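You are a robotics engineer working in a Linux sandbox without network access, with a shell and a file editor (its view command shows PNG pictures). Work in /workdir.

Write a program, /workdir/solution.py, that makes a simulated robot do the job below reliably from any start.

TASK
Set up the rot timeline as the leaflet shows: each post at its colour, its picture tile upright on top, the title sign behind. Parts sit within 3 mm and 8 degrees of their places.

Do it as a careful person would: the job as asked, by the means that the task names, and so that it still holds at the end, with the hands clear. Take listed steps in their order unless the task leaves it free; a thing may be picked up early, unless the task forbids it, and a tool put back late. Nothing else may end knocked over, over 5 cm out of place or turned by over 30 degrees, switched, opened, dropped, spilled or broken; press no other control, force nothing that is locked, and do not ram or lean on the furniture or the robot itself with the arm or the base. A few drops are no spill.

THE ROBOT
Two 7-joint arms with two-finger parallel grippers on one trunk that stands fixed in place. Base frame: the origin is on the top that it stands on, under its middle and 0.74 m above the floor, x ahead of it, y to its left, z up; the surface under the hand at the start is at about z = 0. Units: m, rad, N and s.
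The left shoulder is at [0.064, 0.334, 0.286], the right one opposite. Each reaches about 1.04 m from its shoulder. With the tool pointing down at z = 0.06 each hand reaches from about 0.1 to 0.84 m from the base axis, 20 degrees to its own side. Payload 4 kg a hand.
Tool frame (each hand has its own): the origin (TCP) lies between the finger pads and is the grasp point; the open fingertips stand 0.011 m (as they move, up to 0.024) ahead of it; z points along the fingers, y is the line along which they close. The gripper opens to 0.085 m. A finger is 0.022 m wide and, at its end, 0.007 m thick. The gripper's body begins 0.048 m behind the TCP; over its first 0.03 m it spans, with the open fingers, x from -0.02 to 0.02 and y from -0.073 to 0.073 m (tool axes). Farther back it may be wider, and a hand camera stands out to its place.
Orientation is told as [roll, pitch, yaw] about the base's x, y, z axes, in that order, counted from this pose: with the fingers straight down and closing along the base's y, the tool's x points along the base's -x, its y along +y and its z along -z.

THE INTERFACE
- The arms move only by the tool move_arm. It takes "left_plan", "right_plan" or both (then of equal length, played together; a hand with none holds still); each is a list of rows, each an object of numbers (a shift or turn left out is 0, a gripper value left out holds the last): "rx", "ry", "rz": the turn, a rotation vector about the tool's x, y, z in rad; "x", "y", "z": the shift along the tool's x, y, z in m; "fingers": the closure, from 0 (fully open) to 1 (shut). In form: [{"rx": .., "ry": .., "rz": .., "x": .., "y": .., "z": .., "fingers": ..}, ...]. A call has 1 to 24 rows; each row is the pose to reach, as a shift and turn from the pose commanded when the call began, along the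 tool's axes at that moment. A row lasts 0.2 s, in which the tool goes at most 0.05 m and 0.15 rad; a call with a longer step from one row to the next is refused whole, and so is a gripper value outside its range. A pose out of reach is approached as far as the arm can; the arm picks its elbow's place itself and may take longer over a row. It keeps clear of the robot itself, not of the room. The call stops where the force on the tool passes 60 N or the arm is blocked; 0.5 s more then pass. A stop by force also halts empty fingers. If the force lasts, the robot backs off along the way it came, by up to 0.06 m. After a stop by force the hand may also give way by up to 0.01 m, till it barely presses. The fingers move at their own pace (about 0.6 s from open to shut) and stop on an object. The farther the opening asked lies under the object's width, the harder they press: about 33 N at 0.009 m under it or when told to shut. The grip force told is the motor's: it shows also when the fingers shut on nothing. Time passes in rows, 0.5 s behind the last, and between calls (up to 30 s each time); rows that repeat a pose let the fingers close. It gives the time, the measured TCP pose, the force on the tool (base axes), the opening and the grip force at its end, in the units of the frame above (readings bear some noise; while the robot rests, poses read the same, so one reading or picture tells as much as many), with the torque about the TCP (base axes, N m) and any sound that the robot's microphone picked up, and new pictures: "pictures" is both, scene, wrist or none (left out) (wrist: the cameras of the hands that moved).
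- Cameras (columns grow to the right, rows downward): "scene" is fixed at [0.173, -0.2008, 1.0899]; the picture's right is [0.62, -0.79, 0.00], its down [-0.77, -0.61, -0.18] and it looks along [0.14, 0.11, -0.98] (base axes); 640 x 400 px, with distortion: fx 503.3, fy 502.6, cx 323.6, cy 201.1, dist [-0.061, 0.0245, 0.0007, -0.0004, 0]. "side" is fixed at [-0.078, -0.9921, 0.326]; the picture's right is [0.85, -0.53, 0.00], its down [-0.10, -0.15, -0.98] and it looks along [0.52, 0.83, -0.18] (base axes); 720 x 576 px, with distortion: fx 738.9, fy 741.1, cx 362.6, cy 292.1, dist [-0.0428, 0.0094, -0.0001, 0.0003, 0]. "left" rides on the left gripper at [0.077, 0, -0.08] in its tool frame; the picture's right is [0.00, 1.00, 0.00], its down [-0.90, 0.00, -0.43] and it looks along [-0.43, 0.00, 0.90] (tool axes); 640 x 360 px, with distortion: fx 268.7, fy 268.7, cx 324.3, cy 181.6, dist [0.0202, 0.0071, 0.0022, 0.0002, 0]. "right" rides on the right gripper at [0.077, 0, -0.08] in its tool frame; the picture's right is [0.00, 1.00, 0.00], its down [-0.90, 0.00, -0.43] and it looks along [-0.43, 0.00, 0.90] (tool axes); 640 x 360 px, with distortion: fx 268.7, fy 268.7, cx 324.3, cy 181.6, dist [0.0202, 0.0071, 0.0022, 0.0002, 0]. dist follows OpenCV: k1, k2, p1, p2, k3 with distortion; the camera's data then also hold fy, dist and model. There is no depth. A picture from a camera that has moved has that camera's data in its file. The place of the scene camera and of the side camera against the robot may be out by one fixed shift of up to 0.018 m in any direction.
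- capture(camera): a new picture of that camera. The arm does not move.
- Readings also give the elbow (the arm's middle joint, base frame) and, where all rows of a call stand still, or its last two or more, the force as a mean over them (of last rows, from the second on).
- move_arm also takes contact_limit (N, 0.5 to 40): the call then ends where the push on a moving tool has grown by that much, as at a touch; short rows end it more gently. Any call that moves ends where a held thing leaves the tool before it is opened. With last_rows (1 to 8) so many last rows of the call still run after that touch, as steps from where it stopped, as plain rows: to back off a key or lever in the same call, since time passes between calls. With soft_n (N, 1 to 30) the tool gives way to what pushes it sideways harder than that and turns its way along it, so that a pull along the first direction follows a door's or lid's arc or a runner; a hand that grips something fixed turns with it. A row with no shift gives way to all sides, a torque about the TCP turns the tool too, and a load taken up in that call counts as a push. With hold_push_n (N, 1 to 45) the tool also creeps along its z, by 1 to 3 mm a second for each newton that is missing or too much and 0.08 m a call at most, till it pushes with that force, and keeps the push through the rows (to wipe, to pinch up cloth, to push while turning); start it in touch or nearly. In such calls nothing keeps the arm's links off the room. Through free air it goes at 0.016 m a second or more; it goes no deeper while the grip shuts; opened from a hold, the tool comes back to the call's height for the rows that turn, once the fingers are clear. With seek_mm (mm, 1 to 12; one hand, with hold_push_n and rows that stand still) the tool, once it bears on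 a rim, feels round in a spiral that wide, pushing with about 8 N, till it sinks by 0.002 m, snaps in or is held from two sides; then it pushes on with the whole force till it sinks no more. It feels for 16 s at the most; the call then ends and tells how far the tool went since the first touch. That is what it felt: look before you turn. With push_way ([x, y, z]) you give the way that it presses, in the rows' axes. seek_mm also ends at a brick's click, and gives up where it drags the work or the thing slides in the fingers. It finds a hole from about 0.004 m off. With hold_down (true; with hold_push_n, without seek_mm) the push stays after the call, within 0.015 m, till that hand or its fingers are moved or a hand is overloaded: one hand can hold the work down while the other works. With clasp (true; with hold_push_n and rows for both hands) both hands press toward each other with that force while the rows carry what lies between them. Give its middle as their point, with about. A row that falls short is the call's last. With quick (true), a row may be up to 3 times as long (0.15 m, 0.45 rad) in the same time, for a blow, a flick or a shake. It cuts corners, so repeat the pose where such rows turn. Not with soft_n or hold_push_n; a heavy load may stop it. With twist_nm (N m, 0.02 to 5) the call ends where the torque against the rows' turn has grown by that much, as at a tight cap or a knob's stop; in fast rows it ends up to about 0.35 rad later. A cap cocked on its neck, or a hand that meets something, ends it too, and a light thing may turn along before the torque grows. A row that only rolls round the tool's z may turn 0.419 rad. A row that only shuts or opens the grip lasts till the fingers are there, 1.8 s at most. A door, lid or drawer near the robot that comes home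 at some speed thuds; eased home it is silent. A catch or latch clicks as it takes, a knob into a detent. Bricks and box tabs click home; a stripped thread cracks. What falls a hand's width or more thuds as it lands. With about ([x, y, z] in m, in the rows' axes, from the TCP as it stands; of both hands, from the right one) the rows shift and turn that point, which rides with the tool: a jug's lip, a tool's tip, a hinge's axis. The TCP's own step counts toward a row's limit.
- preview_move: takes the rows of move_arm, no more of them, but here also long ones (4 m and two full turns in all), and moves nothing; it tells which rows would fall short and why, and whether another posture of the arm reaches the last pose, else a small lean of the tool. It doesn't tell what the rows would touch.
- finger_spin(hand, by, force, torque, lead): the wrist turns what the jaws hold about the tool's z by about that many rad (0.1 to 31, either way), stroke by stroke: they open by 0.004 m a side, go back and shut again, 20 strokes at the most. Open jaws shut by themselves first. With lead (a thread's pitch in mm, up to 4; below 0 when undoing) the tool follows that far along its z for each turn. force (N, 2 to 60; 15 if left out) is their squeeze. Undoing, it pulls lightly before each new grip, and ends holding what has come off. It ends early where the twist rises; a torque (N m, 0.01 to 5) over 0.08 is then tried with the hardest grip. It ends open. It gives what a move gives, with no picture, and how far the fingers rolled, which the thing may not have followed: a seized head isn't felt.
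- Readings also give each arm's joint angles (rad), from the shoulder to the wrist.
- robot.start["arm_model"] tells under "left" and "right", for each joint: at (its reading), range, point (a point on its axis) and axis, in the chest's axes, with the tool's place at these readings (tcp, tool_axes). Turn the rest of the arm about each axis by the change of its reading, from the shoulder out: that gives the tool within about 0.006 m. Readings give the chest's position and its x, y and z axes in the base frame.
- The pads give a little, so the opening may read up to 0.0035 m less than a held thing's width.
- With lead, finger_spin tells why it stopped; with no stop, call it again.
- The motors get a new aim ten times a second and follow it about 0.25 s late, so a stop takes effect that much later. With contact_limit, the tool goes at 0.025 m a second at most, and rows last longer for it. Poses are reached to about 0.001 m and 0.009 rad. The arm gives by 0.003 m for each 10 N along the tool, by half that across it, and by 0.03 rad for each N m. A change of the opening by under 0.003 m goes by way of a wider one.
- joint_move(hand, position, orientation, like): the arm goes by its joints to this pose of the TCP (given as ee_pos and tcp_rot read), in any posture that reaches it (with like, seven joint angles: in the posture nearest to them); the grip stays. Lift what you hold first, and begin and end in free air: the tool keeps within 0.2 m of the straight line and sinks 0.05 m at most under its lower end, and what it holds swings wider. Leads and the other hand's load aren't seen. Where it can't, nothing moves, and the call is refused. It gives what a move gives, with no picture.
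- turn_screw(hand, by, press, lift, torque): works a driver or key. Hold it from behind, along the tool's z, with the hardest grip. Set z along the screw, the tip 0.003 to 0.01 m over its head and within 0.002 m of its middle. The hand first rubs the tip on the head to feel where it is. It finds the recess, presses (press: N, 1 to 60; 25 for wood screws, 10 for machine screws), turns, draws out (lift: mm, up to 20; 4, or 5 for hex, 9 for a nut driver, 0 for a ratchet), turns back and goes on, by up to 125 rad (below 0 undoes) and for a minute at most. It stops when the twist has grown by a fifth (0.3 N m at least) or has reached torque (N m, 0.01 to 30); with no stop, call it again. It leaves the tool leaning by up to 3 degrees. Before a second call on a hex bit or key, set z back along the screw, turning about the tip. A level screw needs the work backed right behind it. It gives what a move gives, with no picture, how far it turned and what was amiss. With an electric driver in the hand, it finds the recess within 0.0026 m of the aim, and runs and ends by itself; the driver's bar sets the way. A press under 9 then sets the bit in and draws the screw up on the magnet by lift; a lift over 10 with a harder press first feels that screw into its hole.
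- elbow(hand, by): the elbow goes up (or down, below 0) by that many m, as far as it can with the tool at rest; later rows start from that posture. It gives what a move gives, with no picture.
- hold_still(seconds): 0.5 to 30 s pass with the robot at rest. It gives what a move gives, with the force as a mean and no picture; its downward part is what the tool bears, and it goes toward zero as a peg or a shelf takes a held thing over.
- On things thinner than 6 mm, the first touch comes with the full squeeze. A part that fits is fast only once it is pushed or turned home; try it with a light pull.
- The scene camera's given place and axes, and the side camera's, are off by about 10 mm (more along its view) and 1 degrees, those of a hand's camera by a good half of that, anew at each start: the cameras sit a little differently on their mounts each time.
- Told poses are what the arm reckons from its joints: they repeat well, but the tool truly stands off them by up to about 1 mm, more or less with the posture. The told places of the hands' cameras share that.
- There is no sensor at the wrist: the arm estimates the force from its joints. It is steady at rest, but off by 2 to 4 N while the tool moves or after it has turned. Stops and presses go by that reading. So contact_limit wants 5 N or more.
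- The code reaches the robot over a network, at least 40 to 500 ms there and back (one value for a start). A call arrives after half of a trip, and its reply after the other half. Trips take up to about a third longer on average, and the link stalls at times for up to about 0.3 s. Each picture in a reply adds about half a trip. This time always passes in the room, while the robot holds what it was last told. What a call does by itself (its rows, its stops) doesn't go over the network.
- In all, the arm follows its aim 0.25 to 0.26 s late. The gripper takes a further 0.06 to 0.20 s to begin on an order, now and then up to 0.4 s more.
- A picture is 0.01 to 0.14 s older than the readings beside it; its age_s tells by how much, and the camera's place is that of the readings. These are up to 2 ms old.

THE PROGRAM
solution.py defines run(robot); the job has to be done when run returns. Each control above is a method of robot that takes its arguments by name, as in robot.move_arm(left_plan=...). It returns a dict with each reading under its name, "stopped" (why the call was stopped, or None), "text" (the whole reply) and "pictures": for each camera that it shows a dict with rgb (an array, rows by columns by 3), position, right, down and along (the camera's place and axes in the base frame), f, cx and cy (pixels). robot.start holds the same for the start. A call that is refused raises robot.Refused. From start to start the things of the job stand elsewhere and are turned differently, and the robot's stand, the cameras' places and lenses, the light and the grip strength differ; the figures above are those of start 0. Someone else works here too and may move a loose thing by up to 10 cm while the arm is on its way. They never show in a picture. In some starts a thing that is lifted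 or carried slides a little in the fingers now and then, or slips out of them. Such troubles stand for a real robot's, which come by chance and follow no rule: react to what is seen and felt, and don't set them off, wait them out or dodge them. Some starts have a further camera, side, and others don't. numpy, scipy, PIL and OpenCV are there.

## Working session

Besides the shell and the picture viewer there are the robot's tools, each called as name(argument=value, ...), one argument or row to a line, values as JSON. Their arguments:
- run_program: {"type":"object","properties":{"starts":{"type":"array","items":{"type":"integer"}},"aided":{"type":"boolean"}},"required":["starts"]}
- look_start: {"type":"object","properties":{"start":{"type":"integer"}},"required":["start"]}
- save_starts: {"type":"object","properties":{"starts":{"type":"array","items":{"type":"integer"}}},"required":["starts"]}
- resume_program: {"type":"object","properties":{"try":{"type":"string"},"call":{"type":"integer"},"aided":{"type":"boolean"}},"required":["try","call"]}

Start 0 reads:
time_s: 0.0
left_ee_pos: [0.3756, -0.0217, 0.2794]
left_tcp_rot: [0.0, 0.0, 0.0]
left_force: [0.0, 0.0, 0.0]
left_moment: [0.0, 0.0, 0.0]
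left_opening: 0.0851
left_grip_force: 0.1
left_joint angles: [0.81, 0.415, -0.044, 1.421, 0.019, 1.306, 2.288]
left_elbow: [0.181, 0.2111, 0.6709]
right_ee_pos: [0.2054, -0.6371, 0.3312]
right_tcp_rot: [0.0, -0.002, 0.0]
right_force: [0.0, 0.0, 0.0]
right_moment: [0.0, 0.0, 0.0]
right_opening: 0.0851
right_grip_force: 0.1
right_joint angles: [-1.611, 0.103, -0.529, 1.688, 0.052, 1.365, -2.068]
right_elbow: [0.0518, -0.3698, 0.705]
chest position: [-0.0002, -0.0, 0.2856]
chest axes: [[1.0, 0.0004, 0.0], [-0.0004, 1.0, 0.0], [0.0, 0.0, 1.0]]
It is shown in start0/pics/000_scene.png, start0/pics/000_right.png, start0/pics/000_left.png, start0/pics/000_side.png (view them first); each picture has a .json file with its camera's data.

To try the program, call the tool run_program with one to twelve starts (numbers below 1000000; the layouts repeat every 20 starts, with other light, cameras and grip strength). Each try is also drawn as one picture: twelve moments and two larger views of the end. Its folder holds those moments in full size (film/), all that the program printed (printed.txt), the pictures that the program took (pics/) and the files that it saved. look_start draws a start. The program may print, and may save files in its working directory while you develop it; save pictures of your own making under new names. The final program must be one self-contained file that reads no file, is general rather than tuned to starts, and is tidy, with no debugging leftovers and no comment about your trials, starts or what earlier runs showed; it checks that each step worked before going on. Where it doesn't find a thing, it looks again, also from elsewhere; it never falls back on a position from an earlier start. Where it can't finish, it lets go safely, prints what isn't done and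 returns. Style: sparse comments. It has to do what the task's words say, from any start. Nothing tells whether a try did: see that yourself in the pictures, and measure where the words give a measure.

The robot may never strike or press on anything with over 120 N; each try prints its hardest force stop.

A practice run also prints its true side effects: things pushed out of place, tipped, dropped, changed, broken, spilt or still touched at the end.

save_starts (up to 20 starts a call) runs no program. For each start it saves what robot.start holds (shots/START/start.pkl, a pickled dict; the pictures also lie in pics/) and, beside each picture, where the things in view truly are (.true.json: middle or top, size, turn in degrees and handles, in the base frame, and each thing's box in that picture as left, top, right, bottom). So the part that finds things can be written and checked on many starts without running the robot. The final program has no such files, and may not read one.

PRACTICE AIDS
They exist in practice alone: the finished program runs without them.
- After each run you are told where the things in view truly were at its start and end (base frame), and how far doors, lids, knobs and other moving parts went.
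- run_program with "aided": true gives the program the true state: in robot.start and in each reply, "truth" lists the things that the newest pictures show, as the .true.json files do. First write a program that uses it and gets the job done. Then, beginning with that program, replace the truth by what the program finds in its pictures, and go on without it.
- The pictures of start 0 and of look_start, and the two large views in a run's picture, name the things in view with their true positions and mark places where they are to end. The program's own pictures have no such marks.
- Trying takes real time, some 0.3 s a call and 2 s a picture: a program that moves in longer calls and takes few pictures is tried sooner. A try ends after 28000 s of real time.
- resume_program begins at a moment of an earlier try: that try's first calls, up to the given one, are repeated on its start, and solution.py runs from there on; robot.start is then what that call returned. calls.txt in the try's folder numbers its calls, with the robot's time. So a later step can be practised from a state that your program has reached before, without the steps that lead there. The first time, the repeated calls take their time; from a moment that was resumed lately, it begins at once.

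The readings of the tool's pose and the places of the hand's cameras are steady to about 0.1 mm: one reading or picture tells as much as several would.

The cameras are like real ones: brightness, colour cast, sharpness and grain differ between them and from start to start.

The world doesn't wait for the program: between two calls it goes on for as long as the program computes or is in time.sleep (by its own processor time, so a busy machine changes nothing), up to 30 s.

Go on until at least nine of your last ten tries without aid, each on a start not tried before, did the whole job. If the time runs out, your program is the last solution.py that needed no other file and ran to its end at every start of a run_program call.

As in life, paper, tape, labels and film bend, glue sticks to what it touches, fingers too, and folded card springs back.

```bash
cd /workdir; ls -laR . | head -50; cat start0/pics/*.json; nproc; python3 -c "import cv2,sys;print(cv2.__version__,sys.version)"
```

```text
.:
total 16
drwxr-xr-x  4 agent agent 4096 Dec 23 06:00 .
drwxr-xr-x 22 root  root  4096 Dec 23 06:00 ..
drwxr-xr-x  2 agent agent 4096 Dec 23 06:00 pics
drwxr-xr-x  3 agent agent 4096 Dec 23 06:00 start0

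./pics:
total 8
drwxr-xr-x 2 agent agent 4096 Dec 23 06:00 .
drwxr-xr-x 4 agent agent 4096 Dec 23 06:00 ..

./start0:
total 12
drwxr-xr-x 3 agent agent 4096 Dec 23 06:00 .
drwxr-xr-x 4 agent agent 4096 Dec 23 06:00 ..
drwxr-xr-x 2 agent agent 4096 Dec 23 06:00 pics

./start0/pics:
total 1636
drwxr-xr-x 2 agent agent   4096 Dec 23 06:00 .
drwxr-xr-x 3 agent agent   4096 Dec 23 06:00 ..
-rw-r--r-- 1 agent agent    274 Jan  1  1970 000_left.json
-rw-r--r-- 1 agent agent 292783 Jan  1  1970 000_left.png
-rw-r--r-- 1 agent agent    275 Jan  1  1970 000_right.json
-rw-r--r-- 1 agent agent 295933 Jan  1  1970 000_right.png
-rw-r--r-- 1 agent agent    276 Jan  1  1970 000_scene.json
-rw-r--r-- 1 agent agent 385519 Jan  1  1970 000_scene.png
-rw-r--r-- 1 agent agent    277 Jan  1  1970 000_side.json
-rw-r--r-- 1 agent agent 666685 Jan  1  1970 000_side.png
{"position": [0.2993, -0.0223, 0.3592], "right": [-0.0016, 1.0, -0.0015], "down": [0.9027, 0.0021, 0.4304], "along": [0.4304, -0.0007, -0.9027], "f": 268.7, "cx": 324.3, "cy": 181.6, "fy": 268.7, "dist": [0.0202, 0.0071, 0.0022, 0.0002, 0], "model": "radial", "age_s": 0.04}{"position": [0.1284, -0.6376, 0.4108], "right": [-0.0014, 1.0, -0.0025], "down": [0.9025, 0.0024, 0.4305], "along": [0.4305, -0.0017, -0.9025], "f": 268.7, "cx": 324.3, "cy": 181.6, "fy": 268.7, "dist": [0.0202, 0.0071, 0.0022, 0.0002, 0], "model": "radial", "age_s": 0.026}{"position": [0.173, -0.2008, 1.0899], "right": [0.6193, -0.7851, 0.0], "down": [-0.7729, -0.6097, -0.1758], "along": [0.1381, 0.1089, -0.9844], "f": 503.3, "cx": 323.6, "cy": 201.1, "fy": 502.6, "dist": [-0.061, 0.0245, 0.0007, -0.0004, 0], "model": "radial", "age_s": 0.071}{"position": [-0.078, -0.9921, 0.326], "right": [0.8456, -0.5339, 0.0], "down": [-0.0972, -0.1539, -0.9833], "along":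 [0.5249, 0.8314, -0.1821], "f": 738.9, "cx": 362.6, "cy": 292.1, "fy": 741.1, "dist": [-0.0428, 0.0094, -0.0001, 0.0003, 0], "model": "radial", "age_s": 0.056}2
4.12.0 3.13.15 (main, Aug  5 2026, 12:25:43) [GCC 15.3.0]
```

View /workdir/start0/pics/000_scene.png

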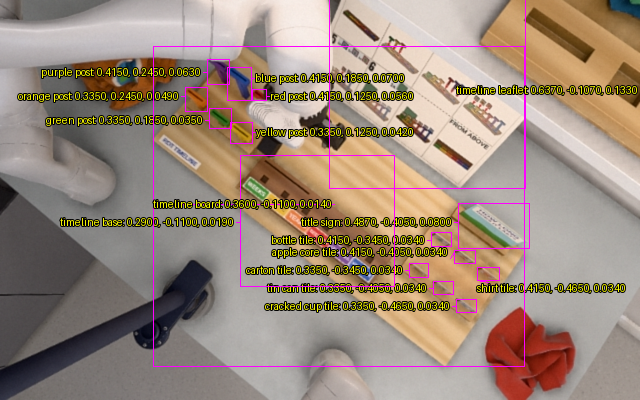

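View /workdir/start0/pics/000_right.png

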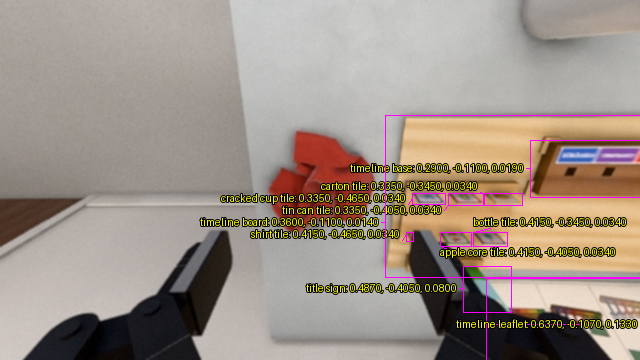

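View /workdir/start0/pics/000_left.png

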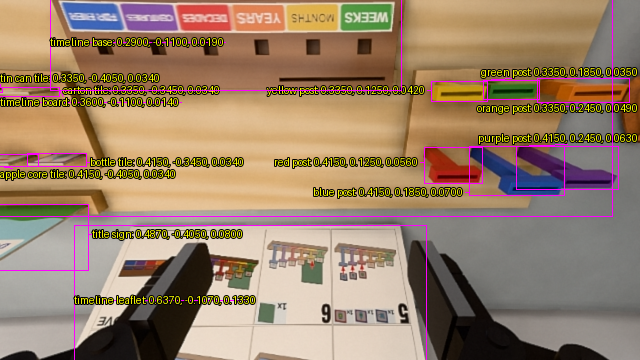

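View /workdir/start0/pics/000_side.png

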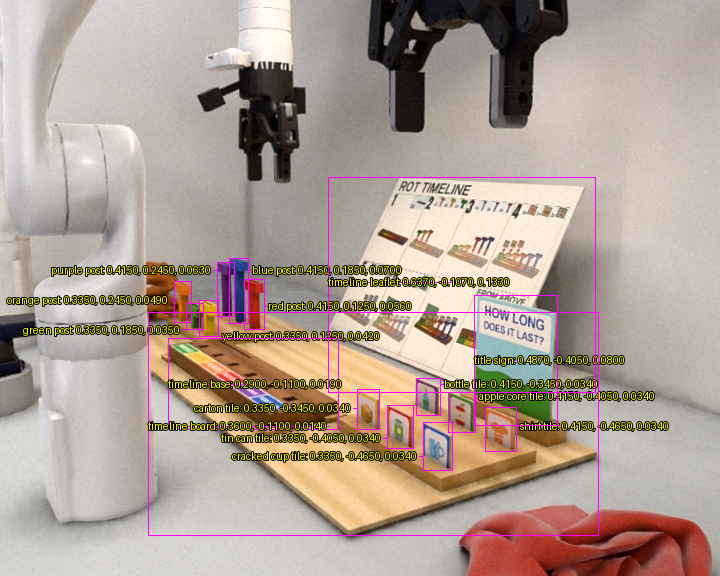

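save_starts(
  starts=[0,1,2,3,4,5,6,7,8,9,10,11,12,13,14,15,16,17,18,19],
)

```text
shots/0: start.pkl, pics/000_scene.true.json, pics/000_right.true.json, pics/000_left.true.json, pics/000_side.true.json
shots/1: start.pkl, pics/000_scene.true.json, pics/000_right.true.json, pics/000_left.true.json, pics/000_side.true.json
shots/2: start.pkl, pics/000_scene.true.json, pics/000_right.true.json, pics/000_left.true.json, pics/000_side.true.json
shots/3: start.pkl, pics/000_scene.true.json, pics/000_right.true.json, pics/000_left.true.json, pics/000_side.true.json
shots/4: start.pkl, pics/000_scene.true.json, pics/000_right.true.json, pics/000_left.true.json, pics/000_side.true.json
shots/5: start.pkl, pics/000_scene.true.json, pics/000_right.true.json, pics/000_left.true.json, pics/000_side.true.json
shots/6: start.pkl, pics/000_scene.true.json, pics/000_right.true.json, pics/000_left.true.json, pics/000_side.true.json
shots/7: start.pkl, pics/000_scene.true.json, pics/000_right.true.json, pics/000_left.true.json, pics/000_side.true.json
shots/8: start.pkl, pics/000_scene.true.json, pics/000_right.true.json, pics/000_left.true.json, pics/000_side.true.json
shots/9: start.pkl, pics/000_scene.true.json, pics/000_right.true.json, pics/000_left.true.json, pics/000_side.true.json
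shots/10: start.pkl, pics/000_scene.true.json, pics/000_right.true.json, pics/000_left.true.json, pics/000_side.true.json
shots/11: start.pkl, pics/000_scene.true.json, pics/000_right.true.json, pics/000_left.true.json, pics/000_side.true.json
shots/12: start.pkl, pics/000_scene.true.json, pics/000_right.true.json, pics/000_left.true.json, pics/000_side.true.json
shots/13: start.pkl, pics/000_scene.true.json, pics/000_right.true.json, pics/000_left.true.json, pics/000_side.true.json
shots/14: start.pkl, pics/000_scene.true.json, pics/000_right.true.json, pics/000_left.true.json, pics/000_side.true.json
shots/15: start.pkl, pics/000_scene.true.json, pics/000_right.true.json, pics/000_left.true.json, pics/000_side.true.json
shots/16: start.pkl, pics/000_scene.true.json, pics/000_right.true.json, pics/000_left.true.json, pics/000_side.true.json
shots/17: start.pkl, pics/000_scene.true.json, pics/000_right.true.json, pics/000_left.true.json, pics/000_side.true.json
shots/18: start.pkl, pics/000_scene.true.json, pics/000_right.true.json, pics/000_left.true.json, pics/000_side.true.json
shots/19: start.pkl, pics/000_scene.true.json, pics/000_right.true.json, pics/000_left.true.json, pics/000_side.true.json
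```

look_start(
  start=1,
)

```text
time_s: 0.0
left_ee_pos: [0.5195, 0.1604, 0.2302]
left_tcp_rot: [0.0, -0.002, 0.0]
left_force: [0.0, 0.0, 0.0]
left_moment: [0.0, 0.0, 0.0]
left_opening: 0.0852
left_grip_force: 0.0
left_joint angles: [-0.15, 0.648, -0.881, 1.443, 0.508, 1.286, 2.37]
left_elbow: [0.3059, 0.3751, 0.624]
right_ee_pos: [0.4079, -0.2133, 0.3159]
right_tcp_rot: [0.002, 0.0, 0.0]
right_force: [0.0, 0.0, 0.0]
right_moment: [0.0, 0.0, 0.0]
right_opening: 0.0852
right_grip_force: 0.1
right_joint angles: [2.433, -0.705, 1.363, 1.698, 0.688, 1.606, 2.039]
right_elbow: [0.2708, -0.4962, 0.61]
chest position: [0.0001, 0.0, 0.2858]
chest axes: [[1.0, 0.0004, 0.0], [-0.0004, 1.0, 0.0], [0.0, 0.0, 1.0]]
pictures: runs/002_start1/pics/000_scene.png, runs/002_start1/pics/000_right.png, runs/002_start1/pics/000_left.png, runs/002_start1/pics/000_side.png
```

```bash
cd /workdir; ls shots/0 shots/0/pics; cat shots/0/pics/000_scene.true.json; echo; python3 -c "
import pickle
s=pickle.load(open('shots/0/start.pkl','rb'))
for k,v in s.items():
    if k=='pictures':
        for c,p in v.items(): print(c,{a:(b if a!='rgb' else b.shape) for a,b in p.items()})
    else: print(k,repr(v))
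"
```

```text
shots/0:
pics
start.pkl

shots/0/pics:
000_left.json
000_left.png
000_left.true.json
000_right.json
000_right.png
000_right.true.json
000_scene.json
000_scene.png
000_scene.true.json
000_side.json
000_side.png
000_side.true.json
{"time_s": 0.0, "things": [{"name": "green post", "centre": [0.335, 0.185, 0.035], "size": [0.048, 0.014, 0.048], "yaw": -90.0, "tilt": 0, "foot_top_z": [0.011, 0.059], "box": [209, 108, 231, 128]}, {"name": "apple core tile", "centre": [0.415, -0.405, 0.034], "size": [0.04, 0.003, 0.04], "yaw": -90.0, "tilt": 0, "foot_top_z": [0.014, 0.054], "box": [454, 250, 475, 263]}, {"name": "yellow post", "centre": [0.335, 0.125, 0.042], "size": [0.048, 0.014, 0.062], "yaw": -90.0, "tilt": 0, "foot_top_z": [0.011, 0.073], "box": [230, 122, 252, 143]}, {"name": "carton tile", "centre": [0.335, -0.345, 0.034], "size": [0.04, 0.003, 0.04], "yaw": -90.0, "tilt": 0, "foot_top_z": [0.014, 0.054], "box": [409, 263, 428, 277]}, {"name": "orange post", "centre": [0.335, 0.245, 0.049], "size": [0.048, 0.014, 0.076], "yaw": -90.0, "tilt": 0, "foot_top_z": [0.011, 0.087], "box": [185, 87, 207, 111]}, {"name": "shirt tile", "centre": [0.415, -0.465, 0.034], "size": [0.04, 0.003, 0.04], "yaw": -90.0, "tilt": 0, "foot_top_z": [0.014, 0.054], "box": [477, 267, 499, 280]}, {"name": "red post", "centre": [0.415, 0.125, 0.056], "size": [0.048, 0.014, 0.09], "yaw": -90.0, "tilt": 0, "foot_top_z": [0.011, 0.101], "box": [252, 89, 266, 100]}, {"name": "tin can tile", "centre": [0.335, -0.405, 0.034], "size": [0.04, 0.003, 0.04], "yaw": -90.0, "tilt": 0, "foot_top_z": [0.014, 0.054], "box": [433, 281, 453, 294]}, {"name": "purple post", "centre": [0.415, 0.245, 0.063], "size": [0.048, 0.014, 0.104], "yaw": -90.0, "tilt": 0, "foot_top_z": [0.011, 0.115], "box": [207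, 59, 229, 84]}, {"name": "bottle tile", "centre": [0.415, -0.345, 0.034], "size": [0.04, 0.003, 0.04], "yaw": -90.0, "tilt": 0, "foot_top_z": [0.014, 0.054], "box": [431, 232, 451, 246]}, {"name": "blue post", "centre": [0.415, 0.185, 0.07], "size": [0.048, 0.014, 0.118], "yaw": -90.0, "tilt": 0, "foot_top_z": [0.011, 0.129], "box": [227, 67, 251, 100]}, {"name": "cracked cup tile", "centre": [0.335, -0.465, 0.034], "size": [0.04, 0.003, 0.04], "yaw": -90.0, "tilt": 0, "foot_top_z": [0.014, 0.054], "box": [456, 299, 476, 312]}, {"name": "title sign", "centre": [0.487, -0.405, 0.08], "size": [0.12, 0.003, 0.135], "yaw": -90.0, "tilt": 0, "foot_top_z": [0.012, 0.147], "box": [458, 203, 529, 248]}, {"name": "timeline base", "centre": [0.29, -0.11, 0.019], "size": [0.35, 0.086, 0.022], "yaw": -90.0, "tilt": 0, "foot_top_z": [0.008, 0.03], "box": [240, 155, 394, 286]}, {"name": "timeline board", "centre": [0.36, -0.11, 0.014], "size": [0.8, 0.3, 0.028], "yaw": -90.0, "tilt": 0, "foot_top_z": [0.0, 0.028], "box": [153, 46, 524, 366]}, {"name": "timeline leaflet", "centre": [0.637, -0.107, 0.133], "size": [0.42, 0.193, 0.265], "yaw": -90.0, "tilt": 0, "foot_top_z": [0.0, 0.265], "box": [329, -5, 525, 188]}]}
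stopped None
text 'time_s: 0.0\nleft_ee_pos: [0.3756, -0.0217, 0.2794]\nleft_tcp_rot: [0.0, 0.0, 0.0]\nleft_force: [0.0, 0.0, 0.0]\nleft_moment: [0.0, 0.0, 0.0]\nleft_opening: 0.0851\nleft_grip_force: 0.1\nleft_joint angles: [0.81, 0.415, -0.044, 1.421, 0.019, 1.306, 2.288]\nleft_elbow: [0.181, 0.2111, 0.6709]\nright_ee_pos: [0.2054, -0.6371, 0.3312]\nright_tcp_rot: [0.0, -0.002, 0.0]\nright_force: [0.0, 0.0, 0.0]\nright_moment: [0.0, 0.0, 0.0]\nright_opening: 0.0851\nright_grip_force: 0.1\nright_joint angles: [-1.611, 0.103, -0.529, 1.688, 0.052, 1.365, -2.068]\nright_elbow: [0.0518, -0.3698, 0.705]\nchest position: [-0.0002, -0.0, 0.2856]\nchest axes: [[1.0, 0.0004, 0.0], [-0.0004, 1.0, 0.0], [0.0, 0.0, 1.0]]'
time_s 0.0
left_ee_pos [0.3756, -0.0217, 0.2794]
left_tcp_rot [0.0, 0.0, 0.0]
left_force [0.0, 0.0, 0.0]
left_moment [0.0, 0.0, 0.0]
left_opening 0.0851
left_grip_force 0.1
left_joint angles [0.81, 0.415, -0.044, 1.421, 0.019, 1.306, 2.288]
left_elbow [0.181, 0.2111, 0.6709]
right_ee_pos [0.2054, -0.6371, 0.3312]
right_tcp_rot [0.0, -0.002, 0.0]
right_force [0.0, 0.0, 0.0]
right_moment [0.0, 0.0, 0.0]
right_opening 0.0851
right_grip_force 0.1
right_joint angles [-1.611, 0.103, -0.529, 1.688, 0.052, 1.365, -2.068]
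right_elbow [0.0518, -0.3698, 0.705]
chest position [-0.0002, -0.0, 0.2856]
chest axes [[1.0, 0.0004, 0.0], [-0.0004, 1.0, 0.0], [0.0, 0.0, 1.0]]
scene {'position': array([ 0.173 , -0.2008,  1.0899]), 'right': array([ 0.6193, -0.7851,  0.    ]), 'down': array([-0.7729, -0.6097, -0.1758]), 'along': array([ 0.1381,  0.1089, -0.9844]), 'f': 503.3, 'cx': 323.6, 'cy': 201.1, 'fy': 502.6, 'dist': array([-0.061 ,  0.0245,  0.0007, -0.0004,  0.    ]), 'model': 'radial', 'age_s': 0.071, 'rgb': (400, 640, 3)}
right {'position': array([ 0.1284, -0.6376,  0.4108]), 'right': array([-0.0014,  1.    , -0.0025]), 'down': array([0.9025, 0.0024, 0.4305]), 'along': array([ 0.4305, -0.0017, -0.9025]), 'f': 268.7, 'cx': 324.3, 'cy': 181.6, 'fy': 268.7, 'dist': array([0.0202, 0.0071, 0.0022, 0.0002, 0.    ]), 'model': 'radial', 'age_s': 0.026, 'rgb': (360, 640, 3)}
left {'position': array([ 0.2993, -0.0223,  0.3592]), 'right': array([-0.0016,  1.    , -0.0015]), 'down': array([0.9027, 0.0021, 0.4304]), 'along': array([ 4.304e-01, -7.000e-04, -9.027e-01]), 'f': 268.7, 'cx': 324.3, 'cy': 181.6, 'fy': 268.7, 'dist': array([0.0202, 0.0071, 0.0022, 0.0002, 0.    ]), 'model': 'radial', 'age_s': 0.04, 'rgb': (360, 640, 3)}
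side {'position': array([-0.078 , -0.9921,  0.326 ]), 'right': array([ 0.8456, -0.5339,  0.    ]), 'down': array([-0.0972, -0.1539, -0.9833]), 'along': array([ 0.5249,  0.8314, -0.1821]), 'f': 738.9, 'cx': 362.6, 'cy': 292.1, 'fy': 741.1, 'dist': array([-0.0428,  0.0094, -0.0001,  0.0003,  0.    ]), 'model': 'radial', 'age_s': 0.056, 'rgb': (576, 720, 3)}
arm_model {'left': {'at': [0.80896, 0.41521, -0.04294, 1.42087, 0.01868, 1.30568, 2.28813], 'range': [[-3.05433, 3.05433], [-2.19911, 2.19911], [-3.05433, 3.05433], [0.03491, 2.53073], [-3.05433, 3.05433], [-2.04204, 2.04204], [-3.05433, 3.05433]], 'point': [[0.06, 0.33, -0.1283], [0.0639, 0.3337, 0.0], [0.1271, 0.2767, 0.1925], [0.1809, 0.2111, 0.3852], [0.3084, 0.0554, 0.3307], [0.3755, -0.0218, 0.303], [0.3755, -0.0218, 0.1355]], 'axis': [[0.0, 0.0, -1.0], [0.7236, 0.6902, 0.0], [0.2784, -0.2919, 0.915], [0.75, 0.6612, -0.0173], [0.6349, -0.7269, -0.2617], [0.7533, 0.6576, 0.0007], [0.0008, 0.0002, -1.0]], 'slides': [False, False, False, False, False, False, False], 'tcp': [0.3756, -0.0218, -0.0065], 'tool_axes': [[-1.0, -0.0003, -0.0008], [-0.0003, 1.0, 0.0002], [0.0008, 0.0002, -1.0]]}, 'right': {'at': [-1.61059, 0.1028, -0.52814, 1.68756, 0.05236, 1.36415, -2.06769], 'range': [[-3.05433, 3.05433], [-2.19911, 2.19911], [-3.05433, 3.05433], [0.03491, 2.53073], [-3.05433, 3.05433], [-2.04204, 2.04204], [-3.05433, 3.05433]], 'point': [[0.06, -0.33, -0.1283], [0.0546, -0.3298, 0.0], [0.0474, -0.3511, 0.2093], [0.0522, -0.3697, 0.4189], [0.1551, -0.5461, 0.3767], [0.2047, -0.6372, 0.3551], [0.205, -0.6372, 0.1877]], 'axis': [[0.0, 0.0, 1.0], [0.9992, -0.0397, 0.0], [0.0041, 0.1025, -0.9947], [0.883, 0.4666, 0.0517], [-0.4667, 0.8606, 0.2039], [0.8791, 0.4766, 0.0005], [-0.0011, 0.0008, 1.0]], 'slides': [False, False, False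, False, False, False, False], 'tcp': [0.2052, -0.6373, 0.0456], 'tool_axes': [[-1.0, 0.0001, -0.0011], [0.0001, 1.0, -0.0008], [0.0011, -0.0008, -1.0]]}}
```

View /workdir/runs/002_start1/pics/000_scene.png

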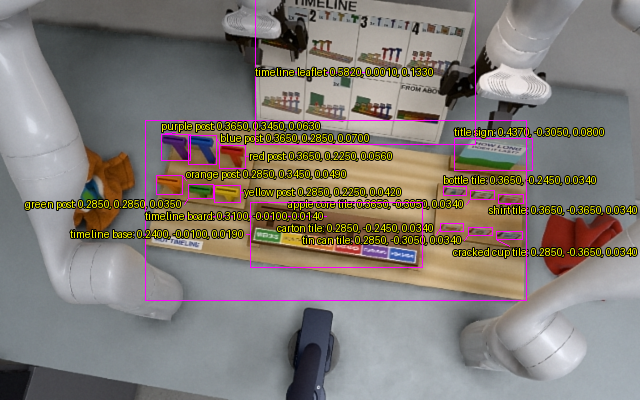

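View /workdir/shots/0/pics/000_side.png

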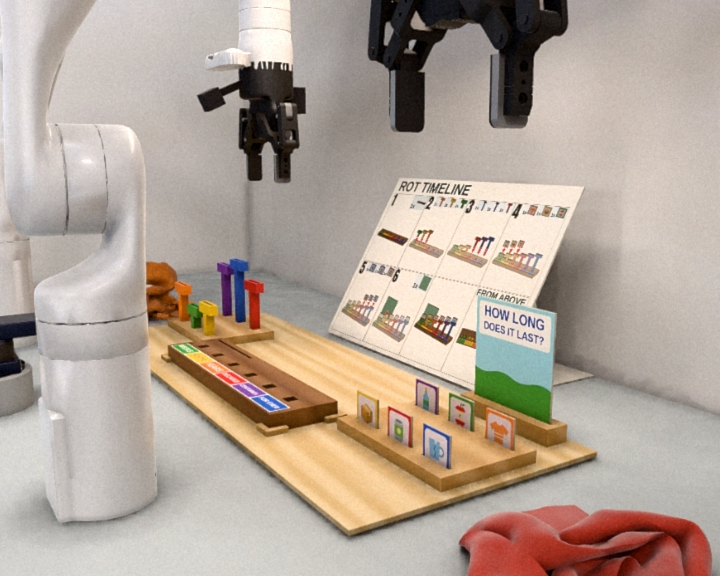

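```bash
cd /workdir; cat > ov.py <<'E'
import json,glob,pickle,numpy as np,cv2
for s in range(20):
    T={}
    for f in glob.glob(f'shots/{s}/pics/*.true.json'):
        for t in json.load(open(f))['things']: T[t['name']]=t
    st=pickle.load(open(f'shots/{s}/start.pkl','rb'))
    b=T['timeline board']
    print(s,'board',b['centre'],b['yaw'],b['size'],'L',st['left_ee_pos'],'R',st['right_ee_pos'],'scene',st['pictures']['scene']['position'],st['pictures']['scene']['f'],st['pictures']['scene']['rgb'].shape,st['pictures']['left']['f'],st['pictures']['left']['rgb'].shape)
    a=np.radians(b['yaw']+90);R=np.array([[np.cos(a),np.sin(a)],[-np.sin(a),np.cos(a)]])
    print('   ',' | '.join(f"{n.split()[0]} {np.round(R@(np.array(t['centre'][:2])-b['centre'][:2])*1000).astype(int)} {t['yaw']}" for n,t in sorted(T.items(),key=lambda x:x[0].split()[-1]+x[0])))
for cam in ['scene','left','right','side']:
    ims=[cv2.resize(cv2.imread(f'shots/{s}/pics/000_{cam}.png'),(480,300)) for s in range(20)]
    cv2.imwrite(f'pics/m_{cam}.png',np.vstack([np.hstack(ims[i*4:i*4+4]) for i in range(5)]))
E
python3 ov.py
```

```text
0 board [0.36, -0.11, 0.014] -90.0 [0.8, 0.3, 0.028] L [0.3756, -0.0217, 0.2794] R [0.2054, -0.6371, 0.3312] scene [ 0.173  -0.2008  1.0899] 503.3 (400, 640, 3) 268.7 (360, 640, 3)
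    timeline [-70   0] -90.0 | timeline [0 0] -90.0 | timeline [277   3] -90.0 | blue [ 55 295] -90.0 | green [-25 295] -90.0 | orange [-25 355] -90.0 | purple [ 55 355] -90.0 | red [ 55 235] -90.0 | yellow [-25 235] -90.0 | title [ 127 -295] -90.0 | apple [  55 -295] -90.0 | bottle [  55 -235] -90.0 | carton [ -25 -235] -90.0 | cracked [ -25 -355] -90.0 | shirt [  55 -355] -90.0 | tin [ -25 -295] -90.0
1 board [0.31, -0.01, 0.014] -90.0 [0.8, 0.3, 0.028] L [0.5195, 0.1604, 0.2302] R [0.4079, -0.2133, 0.3159] scene [-0.0033 -0.0279  0.9981] 475.7 (400, 640, 3) 268.7 (360, 640, 3)
    timeline [-70   0] -90.0 | timeline [0 0] -90.0 | timeline [272  11] -90.0 | blue [ 55 295] -90.0 | green [-25 295] -90.0 | orange [-25 355] -90.0 | purple [ 55 355] -90.0 | red [ 55 235] -90.0 | yellow [-25 235] -90.0 | title [ 127 -295] -90.0 | apple [  55 -295] -90.0 | bottle [  55 -235] -90.0 | carton [ -25 -235] -90.0 | cracked [ -25 -355] -90.0 | shirt [  55 -355] -90.0 | tin [ -25 -295] -90.0
2 board [0.36, 0.09, 0.014] -90.0 [0.8, 0.3, 0.028] L [0.4135, 0.2007, 0.2919] R [0.3636, -0.0954, 0.3304] scene [-0.0295  0.0965  0.9859] 503.3 (400, 640, 3) 268.7 (360, 640, 3)
    timeline [-70   0] -90.0 | timeline [0 0] -90.0 | timeline [265   0] -90.0 | blue [ 55 295] -90.0 | green [-25 295] -90.0 | orange [-25 355] -90.0 | purple [ 55 355] -90.0 | red [ 55 235] -90.0 | yellow [-25 235] -90.0 | title [ 127 -295] -90.0 | apple [  55 -295] -90.0 | bottle [  55 -235] -90.0 | carton [ -25 -235] -90.0 | cracked [ -25 -355] -90.0 | shirt [  55 -355] -90.0 | tin [ -25 -295] -90.0
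3 board [0.36, 0.09, 0.014] -90.0 [0.8, 0.3, 0.028] L [0.4622, 0.2866, 0.2296] R [0.4339, -0.1518, 0.3189] scene [0.0353 0.2529 0.9911] 503.3 (400, 640, 3) 268.7 (360, 640, 3)
    timeline [-70   0] -90.0 | timeline [0 0] -90.0 | timeline [268 -16] -90.0 | blue [ 55 295] -90.0 | green [-25 295] -90.0 | orange [-25 355] -90.0 | purple [ 55 355] -90.0 | red [ 55 235] -90.0 | yellow [-25 235] -90.0 | title [ 127 -295] -90.0 | apple [  55 -295] -90.0 | bottle [  55 -235] -90.0 | carton [ -25 -235] -90.0 | cracked [ -25 -355] -90.0 | shirt [  55 -355] -90.0 | tin [ -25 -295] -90.0
4 board [0.36, -0.01, 0.014] -90.0 [0.8, 0.3, 0.028] L [0.4373, 0.14, 0.2536] R [0.4704, -0.3313, 0.2981] scene [ 0.0324 -0.1239  0.9978] 503.0 (400, 640, 3) 268.7 (360, 640, 3)
    timeline [-70   0] -90.0 | timeline [0 0] -90.0 | timeline [269 -41] -90.0 | blue [ 55 295] -90.0 | green [-25 295] -90.0 | orange [-25 355] -90.0 | purple [ 55 355] -90.0 | red [ 55 235] -90.0 | yellow [-25 235] -90.0 | title [ 127 -295] -90.0 | apple [  55 -295] -90.0 | bottle [  55 -235] -90.0 | carton [ -25 -235] -90.0 | cracked [ -25 -355] -90.0 | shirt [  55 -355] -90.0 | tin [ -25 -295] -90.0
5 board [0.31, -0.06, 0.014] -90.0 [0.8, 0.3, 0.028] L [0.3756, 0.0139, 0.2763] R [0.4096, -0.3577, 0.3085] scene [ 0.0082 -0.1711  1.0038] 503.3 (400, 640, 3) 268.7 (360, 640, 3)
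    timeline [-70   0] -90.0 | timeline [0 0] -90.0 | timeline [272 -62] -88.0 | blue [ 55 295] -90.0 | green [-25 295] -90.0 | orange [-25 355] -90.0 | purple [ 55 355] -90.0 | red [ 55 235] -90.0 | yellow [-25 235] -90.0 | title [ 127 -295] -90.0 | apple [  55 -295] -90.0 | bottle [  55 -235] -90.0 | carton [ -25 -235] -90.0 | cracked [ -25 -355] -90.0 | shirt [  55 -355] -90.0 | tin [ -25 -295] -90.0
6 board [0.36, -0.01, 0.014] -90.0 [0.8, 0.3, 0.028] L [0.4401, 0.1326, 0.3046] R [0.3219, -0.1945, 0.3323] scene [0.2058 0.0937 1.036 ] 408.3 (400, 640, 3) 268.7 (360, 640, 3)
    timeline [-70   0] -90.0 | timeline [0 0] -90.0 | timeline [265   0] -90.0 | blue [ 55 295] -90.0 | green [-25 295] -90.0 | orange [-25 355] -90.0 | purple [ 55 355] -90.0 | red [ 55 235] -90.0 | yellow [-25 235] -90.0 | title [ 127 -295] -90.0 | apple [  55 -295] -90.0 | bottle [  55 -235] -90.0 | carton [ -25 -235] -90.0 | cracked [ -25 -355] -90.0 | shirt [  55 -355] -90.0 | tin [ -25 -295] -90.0
7 board [0.36, -0.06, 0.014] -90.0 [0.8, 0.3, 0.028] L [0.4519, 0.0858, 0.3116] R [0.314, -0.2062, 0.3448] scene [-0.0472 -0.0736  0.9754] 503.3 (400, 640, 3) 268.7 (360, 640, 3)
    timeline [-70   0] -90.0 | timeline [0 0] -90.0 | timeline [272   4] -90.0 | blue [ 55 295] -90.0 | green [-25 295] -90.0 | orange [-25 355] -90.0 | purple [ 55 355] -90.0 | red [ 55 235] -90.0 | yellow [-25 235] -90.0 | title [ 127 -295] -90.0 | apple [  55 -295] -90.0 | bottle [  55 -235] -90.0 | carton [ -25 -235] -90.0 | cracked [ -25 -355] -90.0 | shirt [  55 -355] -90.0 | tin [ -25 -295] -90.0
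8 board [0.31, -0.06, 0.014] -90.0 [0.8, 0.3, 0.028] L [0.4588, 0.0321, 0.2301] R [0.4107, -0.3562, 0.3132] scene [ 0.059  -0.0656  1.0265] 503.3 (400, 640, 3) 268.7 (360, 640, 3)
    timeline [-70   0] -90.0 | timeline [0 0] -90.0 | timeline [268   1] -90.0 | blue [ 55 295] -90.0 | green [-25 295] -90.0 | orange [-25 355] -90.0 | purple [ 55 355] -90.0 | red [ 55 235] -90.0 | yellow [-25 235] -90.0 | title [ 127 -295] -90.0 | apple [  55 -295] -90.0 | bottle [  55 -235] -90.0 | carton [ -25 -235] -90.0 | cracked [ -25 -355] -90.0 | shirt [  55 -355] -90.0 | tin [ -25 -295] -90.0
9 board [0.31, -0.01, 0.014] -90.0 [0.8, 0.3, 0.028] L [0.4499, 0.0935, 0.2961] R [0.4582, -0.2928, 0.3299] scene [ 0.0674 -0.1421  1.0165] 414.2 (400, 640, 3) 268.7 (360, 640, 3)
    timeline [-70   0] -90.0 | timeline [0 0] -90.0 | timeline [270  -9] -89.0 | blue [ 55 295] -90.0 | green [-25 295] -90.0 | orange [-25 355] -90.0 | purple [ 55 355] -90.0 | red [ 55 235] -90.0 | yellow [-25 235] -90.0 | title [ 127 -295] -90.0 | apple [  55 -295] -90.0 | bottle [  55 -235] -90.0 | carton [ -25 -235] -90.0 | cracked [ -25 -355] -90.0 | shirt [  55 -355] -90.0 | tin [ -25 -295] -90.0
10 board [0.36, 0.04, 0.014] -90.0 [0.8, 0.3, 0.028] L [0.4085, 0.2103, 0.3106] R [0.42, -0.1876, 0.3208] scene [0.0543 0.046  1.0102] 503.3 (400, 640, 3) 268.7 (360, 640, 3)
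    timeline [-70   0] -90.0 | timeline [0 0] -90.0 | timeline [275 -27] -91.0 | blue [ 55 295] -90.0 | green [-25 295] -90.0 | orange [-25 355] -90.0 | purple [ 55 355] -90.0 | red [ 55 235] -90.0 | yellow [-25 235] -90.0 | title [ 127 -295] -90.0 | apple [  55 -295] -90.0 | bottle [  55 -235] -90.0 | carton [ -25 -235] -90.0 | cracked [ -25 -355] -90.0 | shirt [  55 -355] -90.0 | tin [ -25 -295] -90.0
11 board [0.31, -0.11, 0.014] -90.0 [0.8, 0.3, 0.028] L [0.5417, -0.0471, 0.3084] R [0.1959, -0.6528, 0.3215] scene [ 0.0177 -0.0915  1.0597] 503.3 (400, 640, 3) 268.7 (360, 640, 3)Traceback (most recent call last):
  File "/workdir/ov.py", line 10, in <module>
    print('   ',' | '.join(f"{n.split()[0]} {np.round(R@(np.array(t['centre'][:2])-b['centre'][:2])*1000).astype(int)} {t['yaw']}" for n,t in sorted(T.items(),key=lambda x:x[0].split()[-1]+x[0])))
                ~~~~~~~~~~^^^^^^^^^^^^^^^^^^^^^^^^^^^^^^^^^^^^^^^^^^^^^^^^^^^^^^^^^^^^^^^^^^^^^^^^^^^^^^^^^^^^^^^^^^^^^^^^^^^^^^^^^^^^^^^^^^^^^^^^^^^^^^^^^^^^^^^^^^^^^^^^^^^^^^^^^^^^^^^^^^^^^^^^^
  File "/workdir/ov.py", line 10, in <genexpr>
    print('   ',' | '.join(f"{n.split()[0]} {np.round(R@(np.array(t['centre'][:2])-b['centre'][:2])*1000).astype(int)} {t['yaw']}" for n,t in sorted(T.items(),key=lambda x:x[0].split()[-1]+x[0])))
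                                                                                                                        ~^^^^^^^
KeyError: 'yaw'
```

View /workdir/pics/m_scene.png

```text
The path /workdir/pics/m_scene.png does not exist. Please provide a valid path.
```

```bash
cd /workdir; cat > ov.py <<'E'
import json,glob,pickle,numpy as np,cv2
ref=None
for s in range(20):
    T={}
    for f in glob.glob(f'shots/{s}/pics/*.true.json'):
        for t in json.load(open(f))['things']: T[t['name']]=t
    st=pickle.load(open(f'shots/{s}/start.pkl','rb'))
    b=T['timeline board']
    rel={n:tuple(np.round((np.array(t['centre'])-[b['centre'][0],b['centre'][1],0])*1000).astype(int).tolist())+(t.get('yaw'),) for n,t in T.items() if 'centre' in t}
    if ref is None: ref=rel
    print(s,b['centre'],b.get('yaw'),list(st['pictures']),{n:v for n,v in rel.items() if ref.get(n)!=v},[n for n in ref if n not in rel], [t for t in T.values() if 'yaw' not in t], st['left_ee_pos'],st['right_ee_pos'])
for cam in ['scene','left','right']:
    ims=[cv2.resize(cv2.imread(f'shots/{s}/pics/000_{cam}.png'),(480,300)) for s in range(20)]
    cv2.imwrite(f'pics/m_{cam}.png',np.vstack([np.hstack(ims[i*4:i*4+4]) for i in range(5)]))
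E
python3 ov.py
```

```text
0 [0.36, -0.11, 0.014] -90.0 ['scene', 'right', 'left', 'side'] {} [] [] [0.3756, -0.0217, 0.2794] [0.2054, -0.6371, 0.3312]
1 [0.31, -0.01, 0.014] -90.0 ['scene', 'right', 'left', 'side'] {'timeline leaflet': (272, 11, 133, -90.0)} [] [] [0.5195, 0.1604, 0.2302] [0.4079, -0.2133, 0.3159]
2 [0.36, 0.09, 0.014] -90.0 ['scene', 'right', 'left', 'side'] {'timeline leaflet': (265, 0, 133, -90.0)} [] [] [0.4135, 0.2007, 0.2919] [0.3636, -0.0954, 0.3304]
3 [0.36, 0.09, 0.014] -90.0 ['scene', 'right', 'left', 'side'] {'timeline leaflet': (268, -16, 133, -90.0)} [] [] [0.4622, 0.2866, 0.2296] [0.4339, -0.1518, 0.3189]
4 [0.36, -0.01, 0.014] -90.0 ['scene', 'right', 'left', 'side'] {'timeline leaflet': (269, -41, 133, -90.0)} [] [] [0.4373, 0.14, 0.2536] [0.4704, -0.3313, 0.2981]
5 [0.31, -0.06, 0.014] -90.0 ['scene', 'right', 'left', 'side'] {'timeline leaflet': (272, -62, 133, -88.0)} [] [] [0.3756, 0.0139, 0.2763] [0.4096, -0.3577, 0.3085]
6 [0.36, -0.01, 0.014] -90.0 ['scene', 'right', 'left', 'side'] {'timeline leaflet': (265, 0, 133, -90.0)} [] [] [0.4401, 0.1326, 0.3046] [0.3219, -0.1945, 0.3323]
7 [0.36, -0.06, 0.014] -90.0 ['scene', 'right', 'left', 'side'] {'timeline leaflet': (272, 4, 133, -90.0)} [] [] [0.4519, 0.0858, 0.3116] [0.314, -0.2062, 0.3448]
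8 [0.31, -0.06, 0.014] -90.0 ['scene', 'right', 'left', 'side'] {'timeline leaflet': (268, 1, 133, -90.0)} [] [] [0.4588, 0.0321, 0.2301] [0.4107, -0.3562, 0.3132]
9 [0.31, -0.01, 0.014] -90.0 ['scene', 'right', 'left', 'side'] {'timeline leaflet': (270, -9, 133, -89.0)} [] [] [0.4499, 0.0935, 0.2961] [0.4582, -0.2928, 0.3299]
10 [0.36, 0.04, 0.014] -90.0 ['scene', 'right', 'left', 'side'] {'timeline leaflet': (275, -27, 133, -91.0)} [] [] [0.4085, 0.2103, 0.3106] [0.42, -0.1876, 0.3208]
11 [0.31, -0.11, 0.014] -90.0 ['scene', 'right', 'left', 'side'] {'timeline leaflet': (265, 10, 133, -89.0), 'red napkin': (-26, -540, 12, None)} ['timeline base'] [{'name': 'red napkin', 'centre': [0.284, -0.65, 0.012], 'corners': [[0.182, -0.679, 0.002], [0.317, -0.729, 0.001], [0.359, -0.57, 0.001], [0.268, -0.548, 0.002]], 'top_z': 0.04, 'own_corners': [[0.315, -0.677, 0.001], [0.271, -0.724, 0.021], [0.232, -0.686, 0.012], [0.359, -0.57, 0.001]], 'lies_open': 0.33}] [0.5417, -0.0471, 0.3084] [0.1959, -0.6528, 0.3215]
12 [0.31, -0.01, 0.014] -90.0 ['scene', 'right', 'left', 'side'] {'timeline leaflet': (273, 37, 133, -90.0)} [] [] [0.4476, 0.1045, 0.2754] [0.5463, -0.3786, 0.2626]
13 [0.31, -0.01, 0.014] -90.0 ['scene', 'right', 'left', 'side'] {'timeline leaflet': (268, 30, 133, -89.0)} [] [] [0.5351, 0.0951, 0.2301] [0.49, -0.3188, 0.2767]
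14 [0.36, -0.01, 0.014] -90.0 ['scene', 'right', 'left', 'side'] {'timeline leaflet': (268, 24, 133, -89.0)} [] [] [0.4295, 0.164, 0.2568] [0.4829, -0.3121, 0.3083]
15 [0.36, -0.11, 0.014] -90.0 ['scene', 'right', 'left', 'side'] {'timeline leaflet': (265, 0, 133, -90.0)} [] [] [0.5434, -0.0051, 0.3192] [0.2906, -0.2401, 0.3578]
16 [0.31, -0.01, 0.014] -90.0 ['scene', 'right', 'left', 'side'] {'timeline leaflet': (275, 14, 133, -91.0)} [] [] [0.4449, 0.1188, 0.2906] [0.4721, -0.2697, 0.2627]
17 [0.36, -0.06, 0.014] -90.0 ['scene', 'right', 'left', 'side'] {'timeline leaflet': (265, 0, 133, -90.0)} [] [] [0.3758, 0.0172, 0.2704] [0.239, -0.6199, 0.3457]
18 [0.36, -0.06, 0.014] -90.0 ['scene', 'right', 'left', 'side'] {'timeline leaflet': (265, 0, 133, -90.0)} [] [] [0.4575, 0.047, 0.2299] [0.4718, -0.4297, 0.2862]
19 [0.36, -0.06, 0.014] -90.0 ['scene', 'right', 'left', 'side'] {'timeline leaflet': (265, 0, 133, -90.0)} [] [] [0.4524, 0.0825, 0.2811] [0.4714, -0.391, 0.2588]
```

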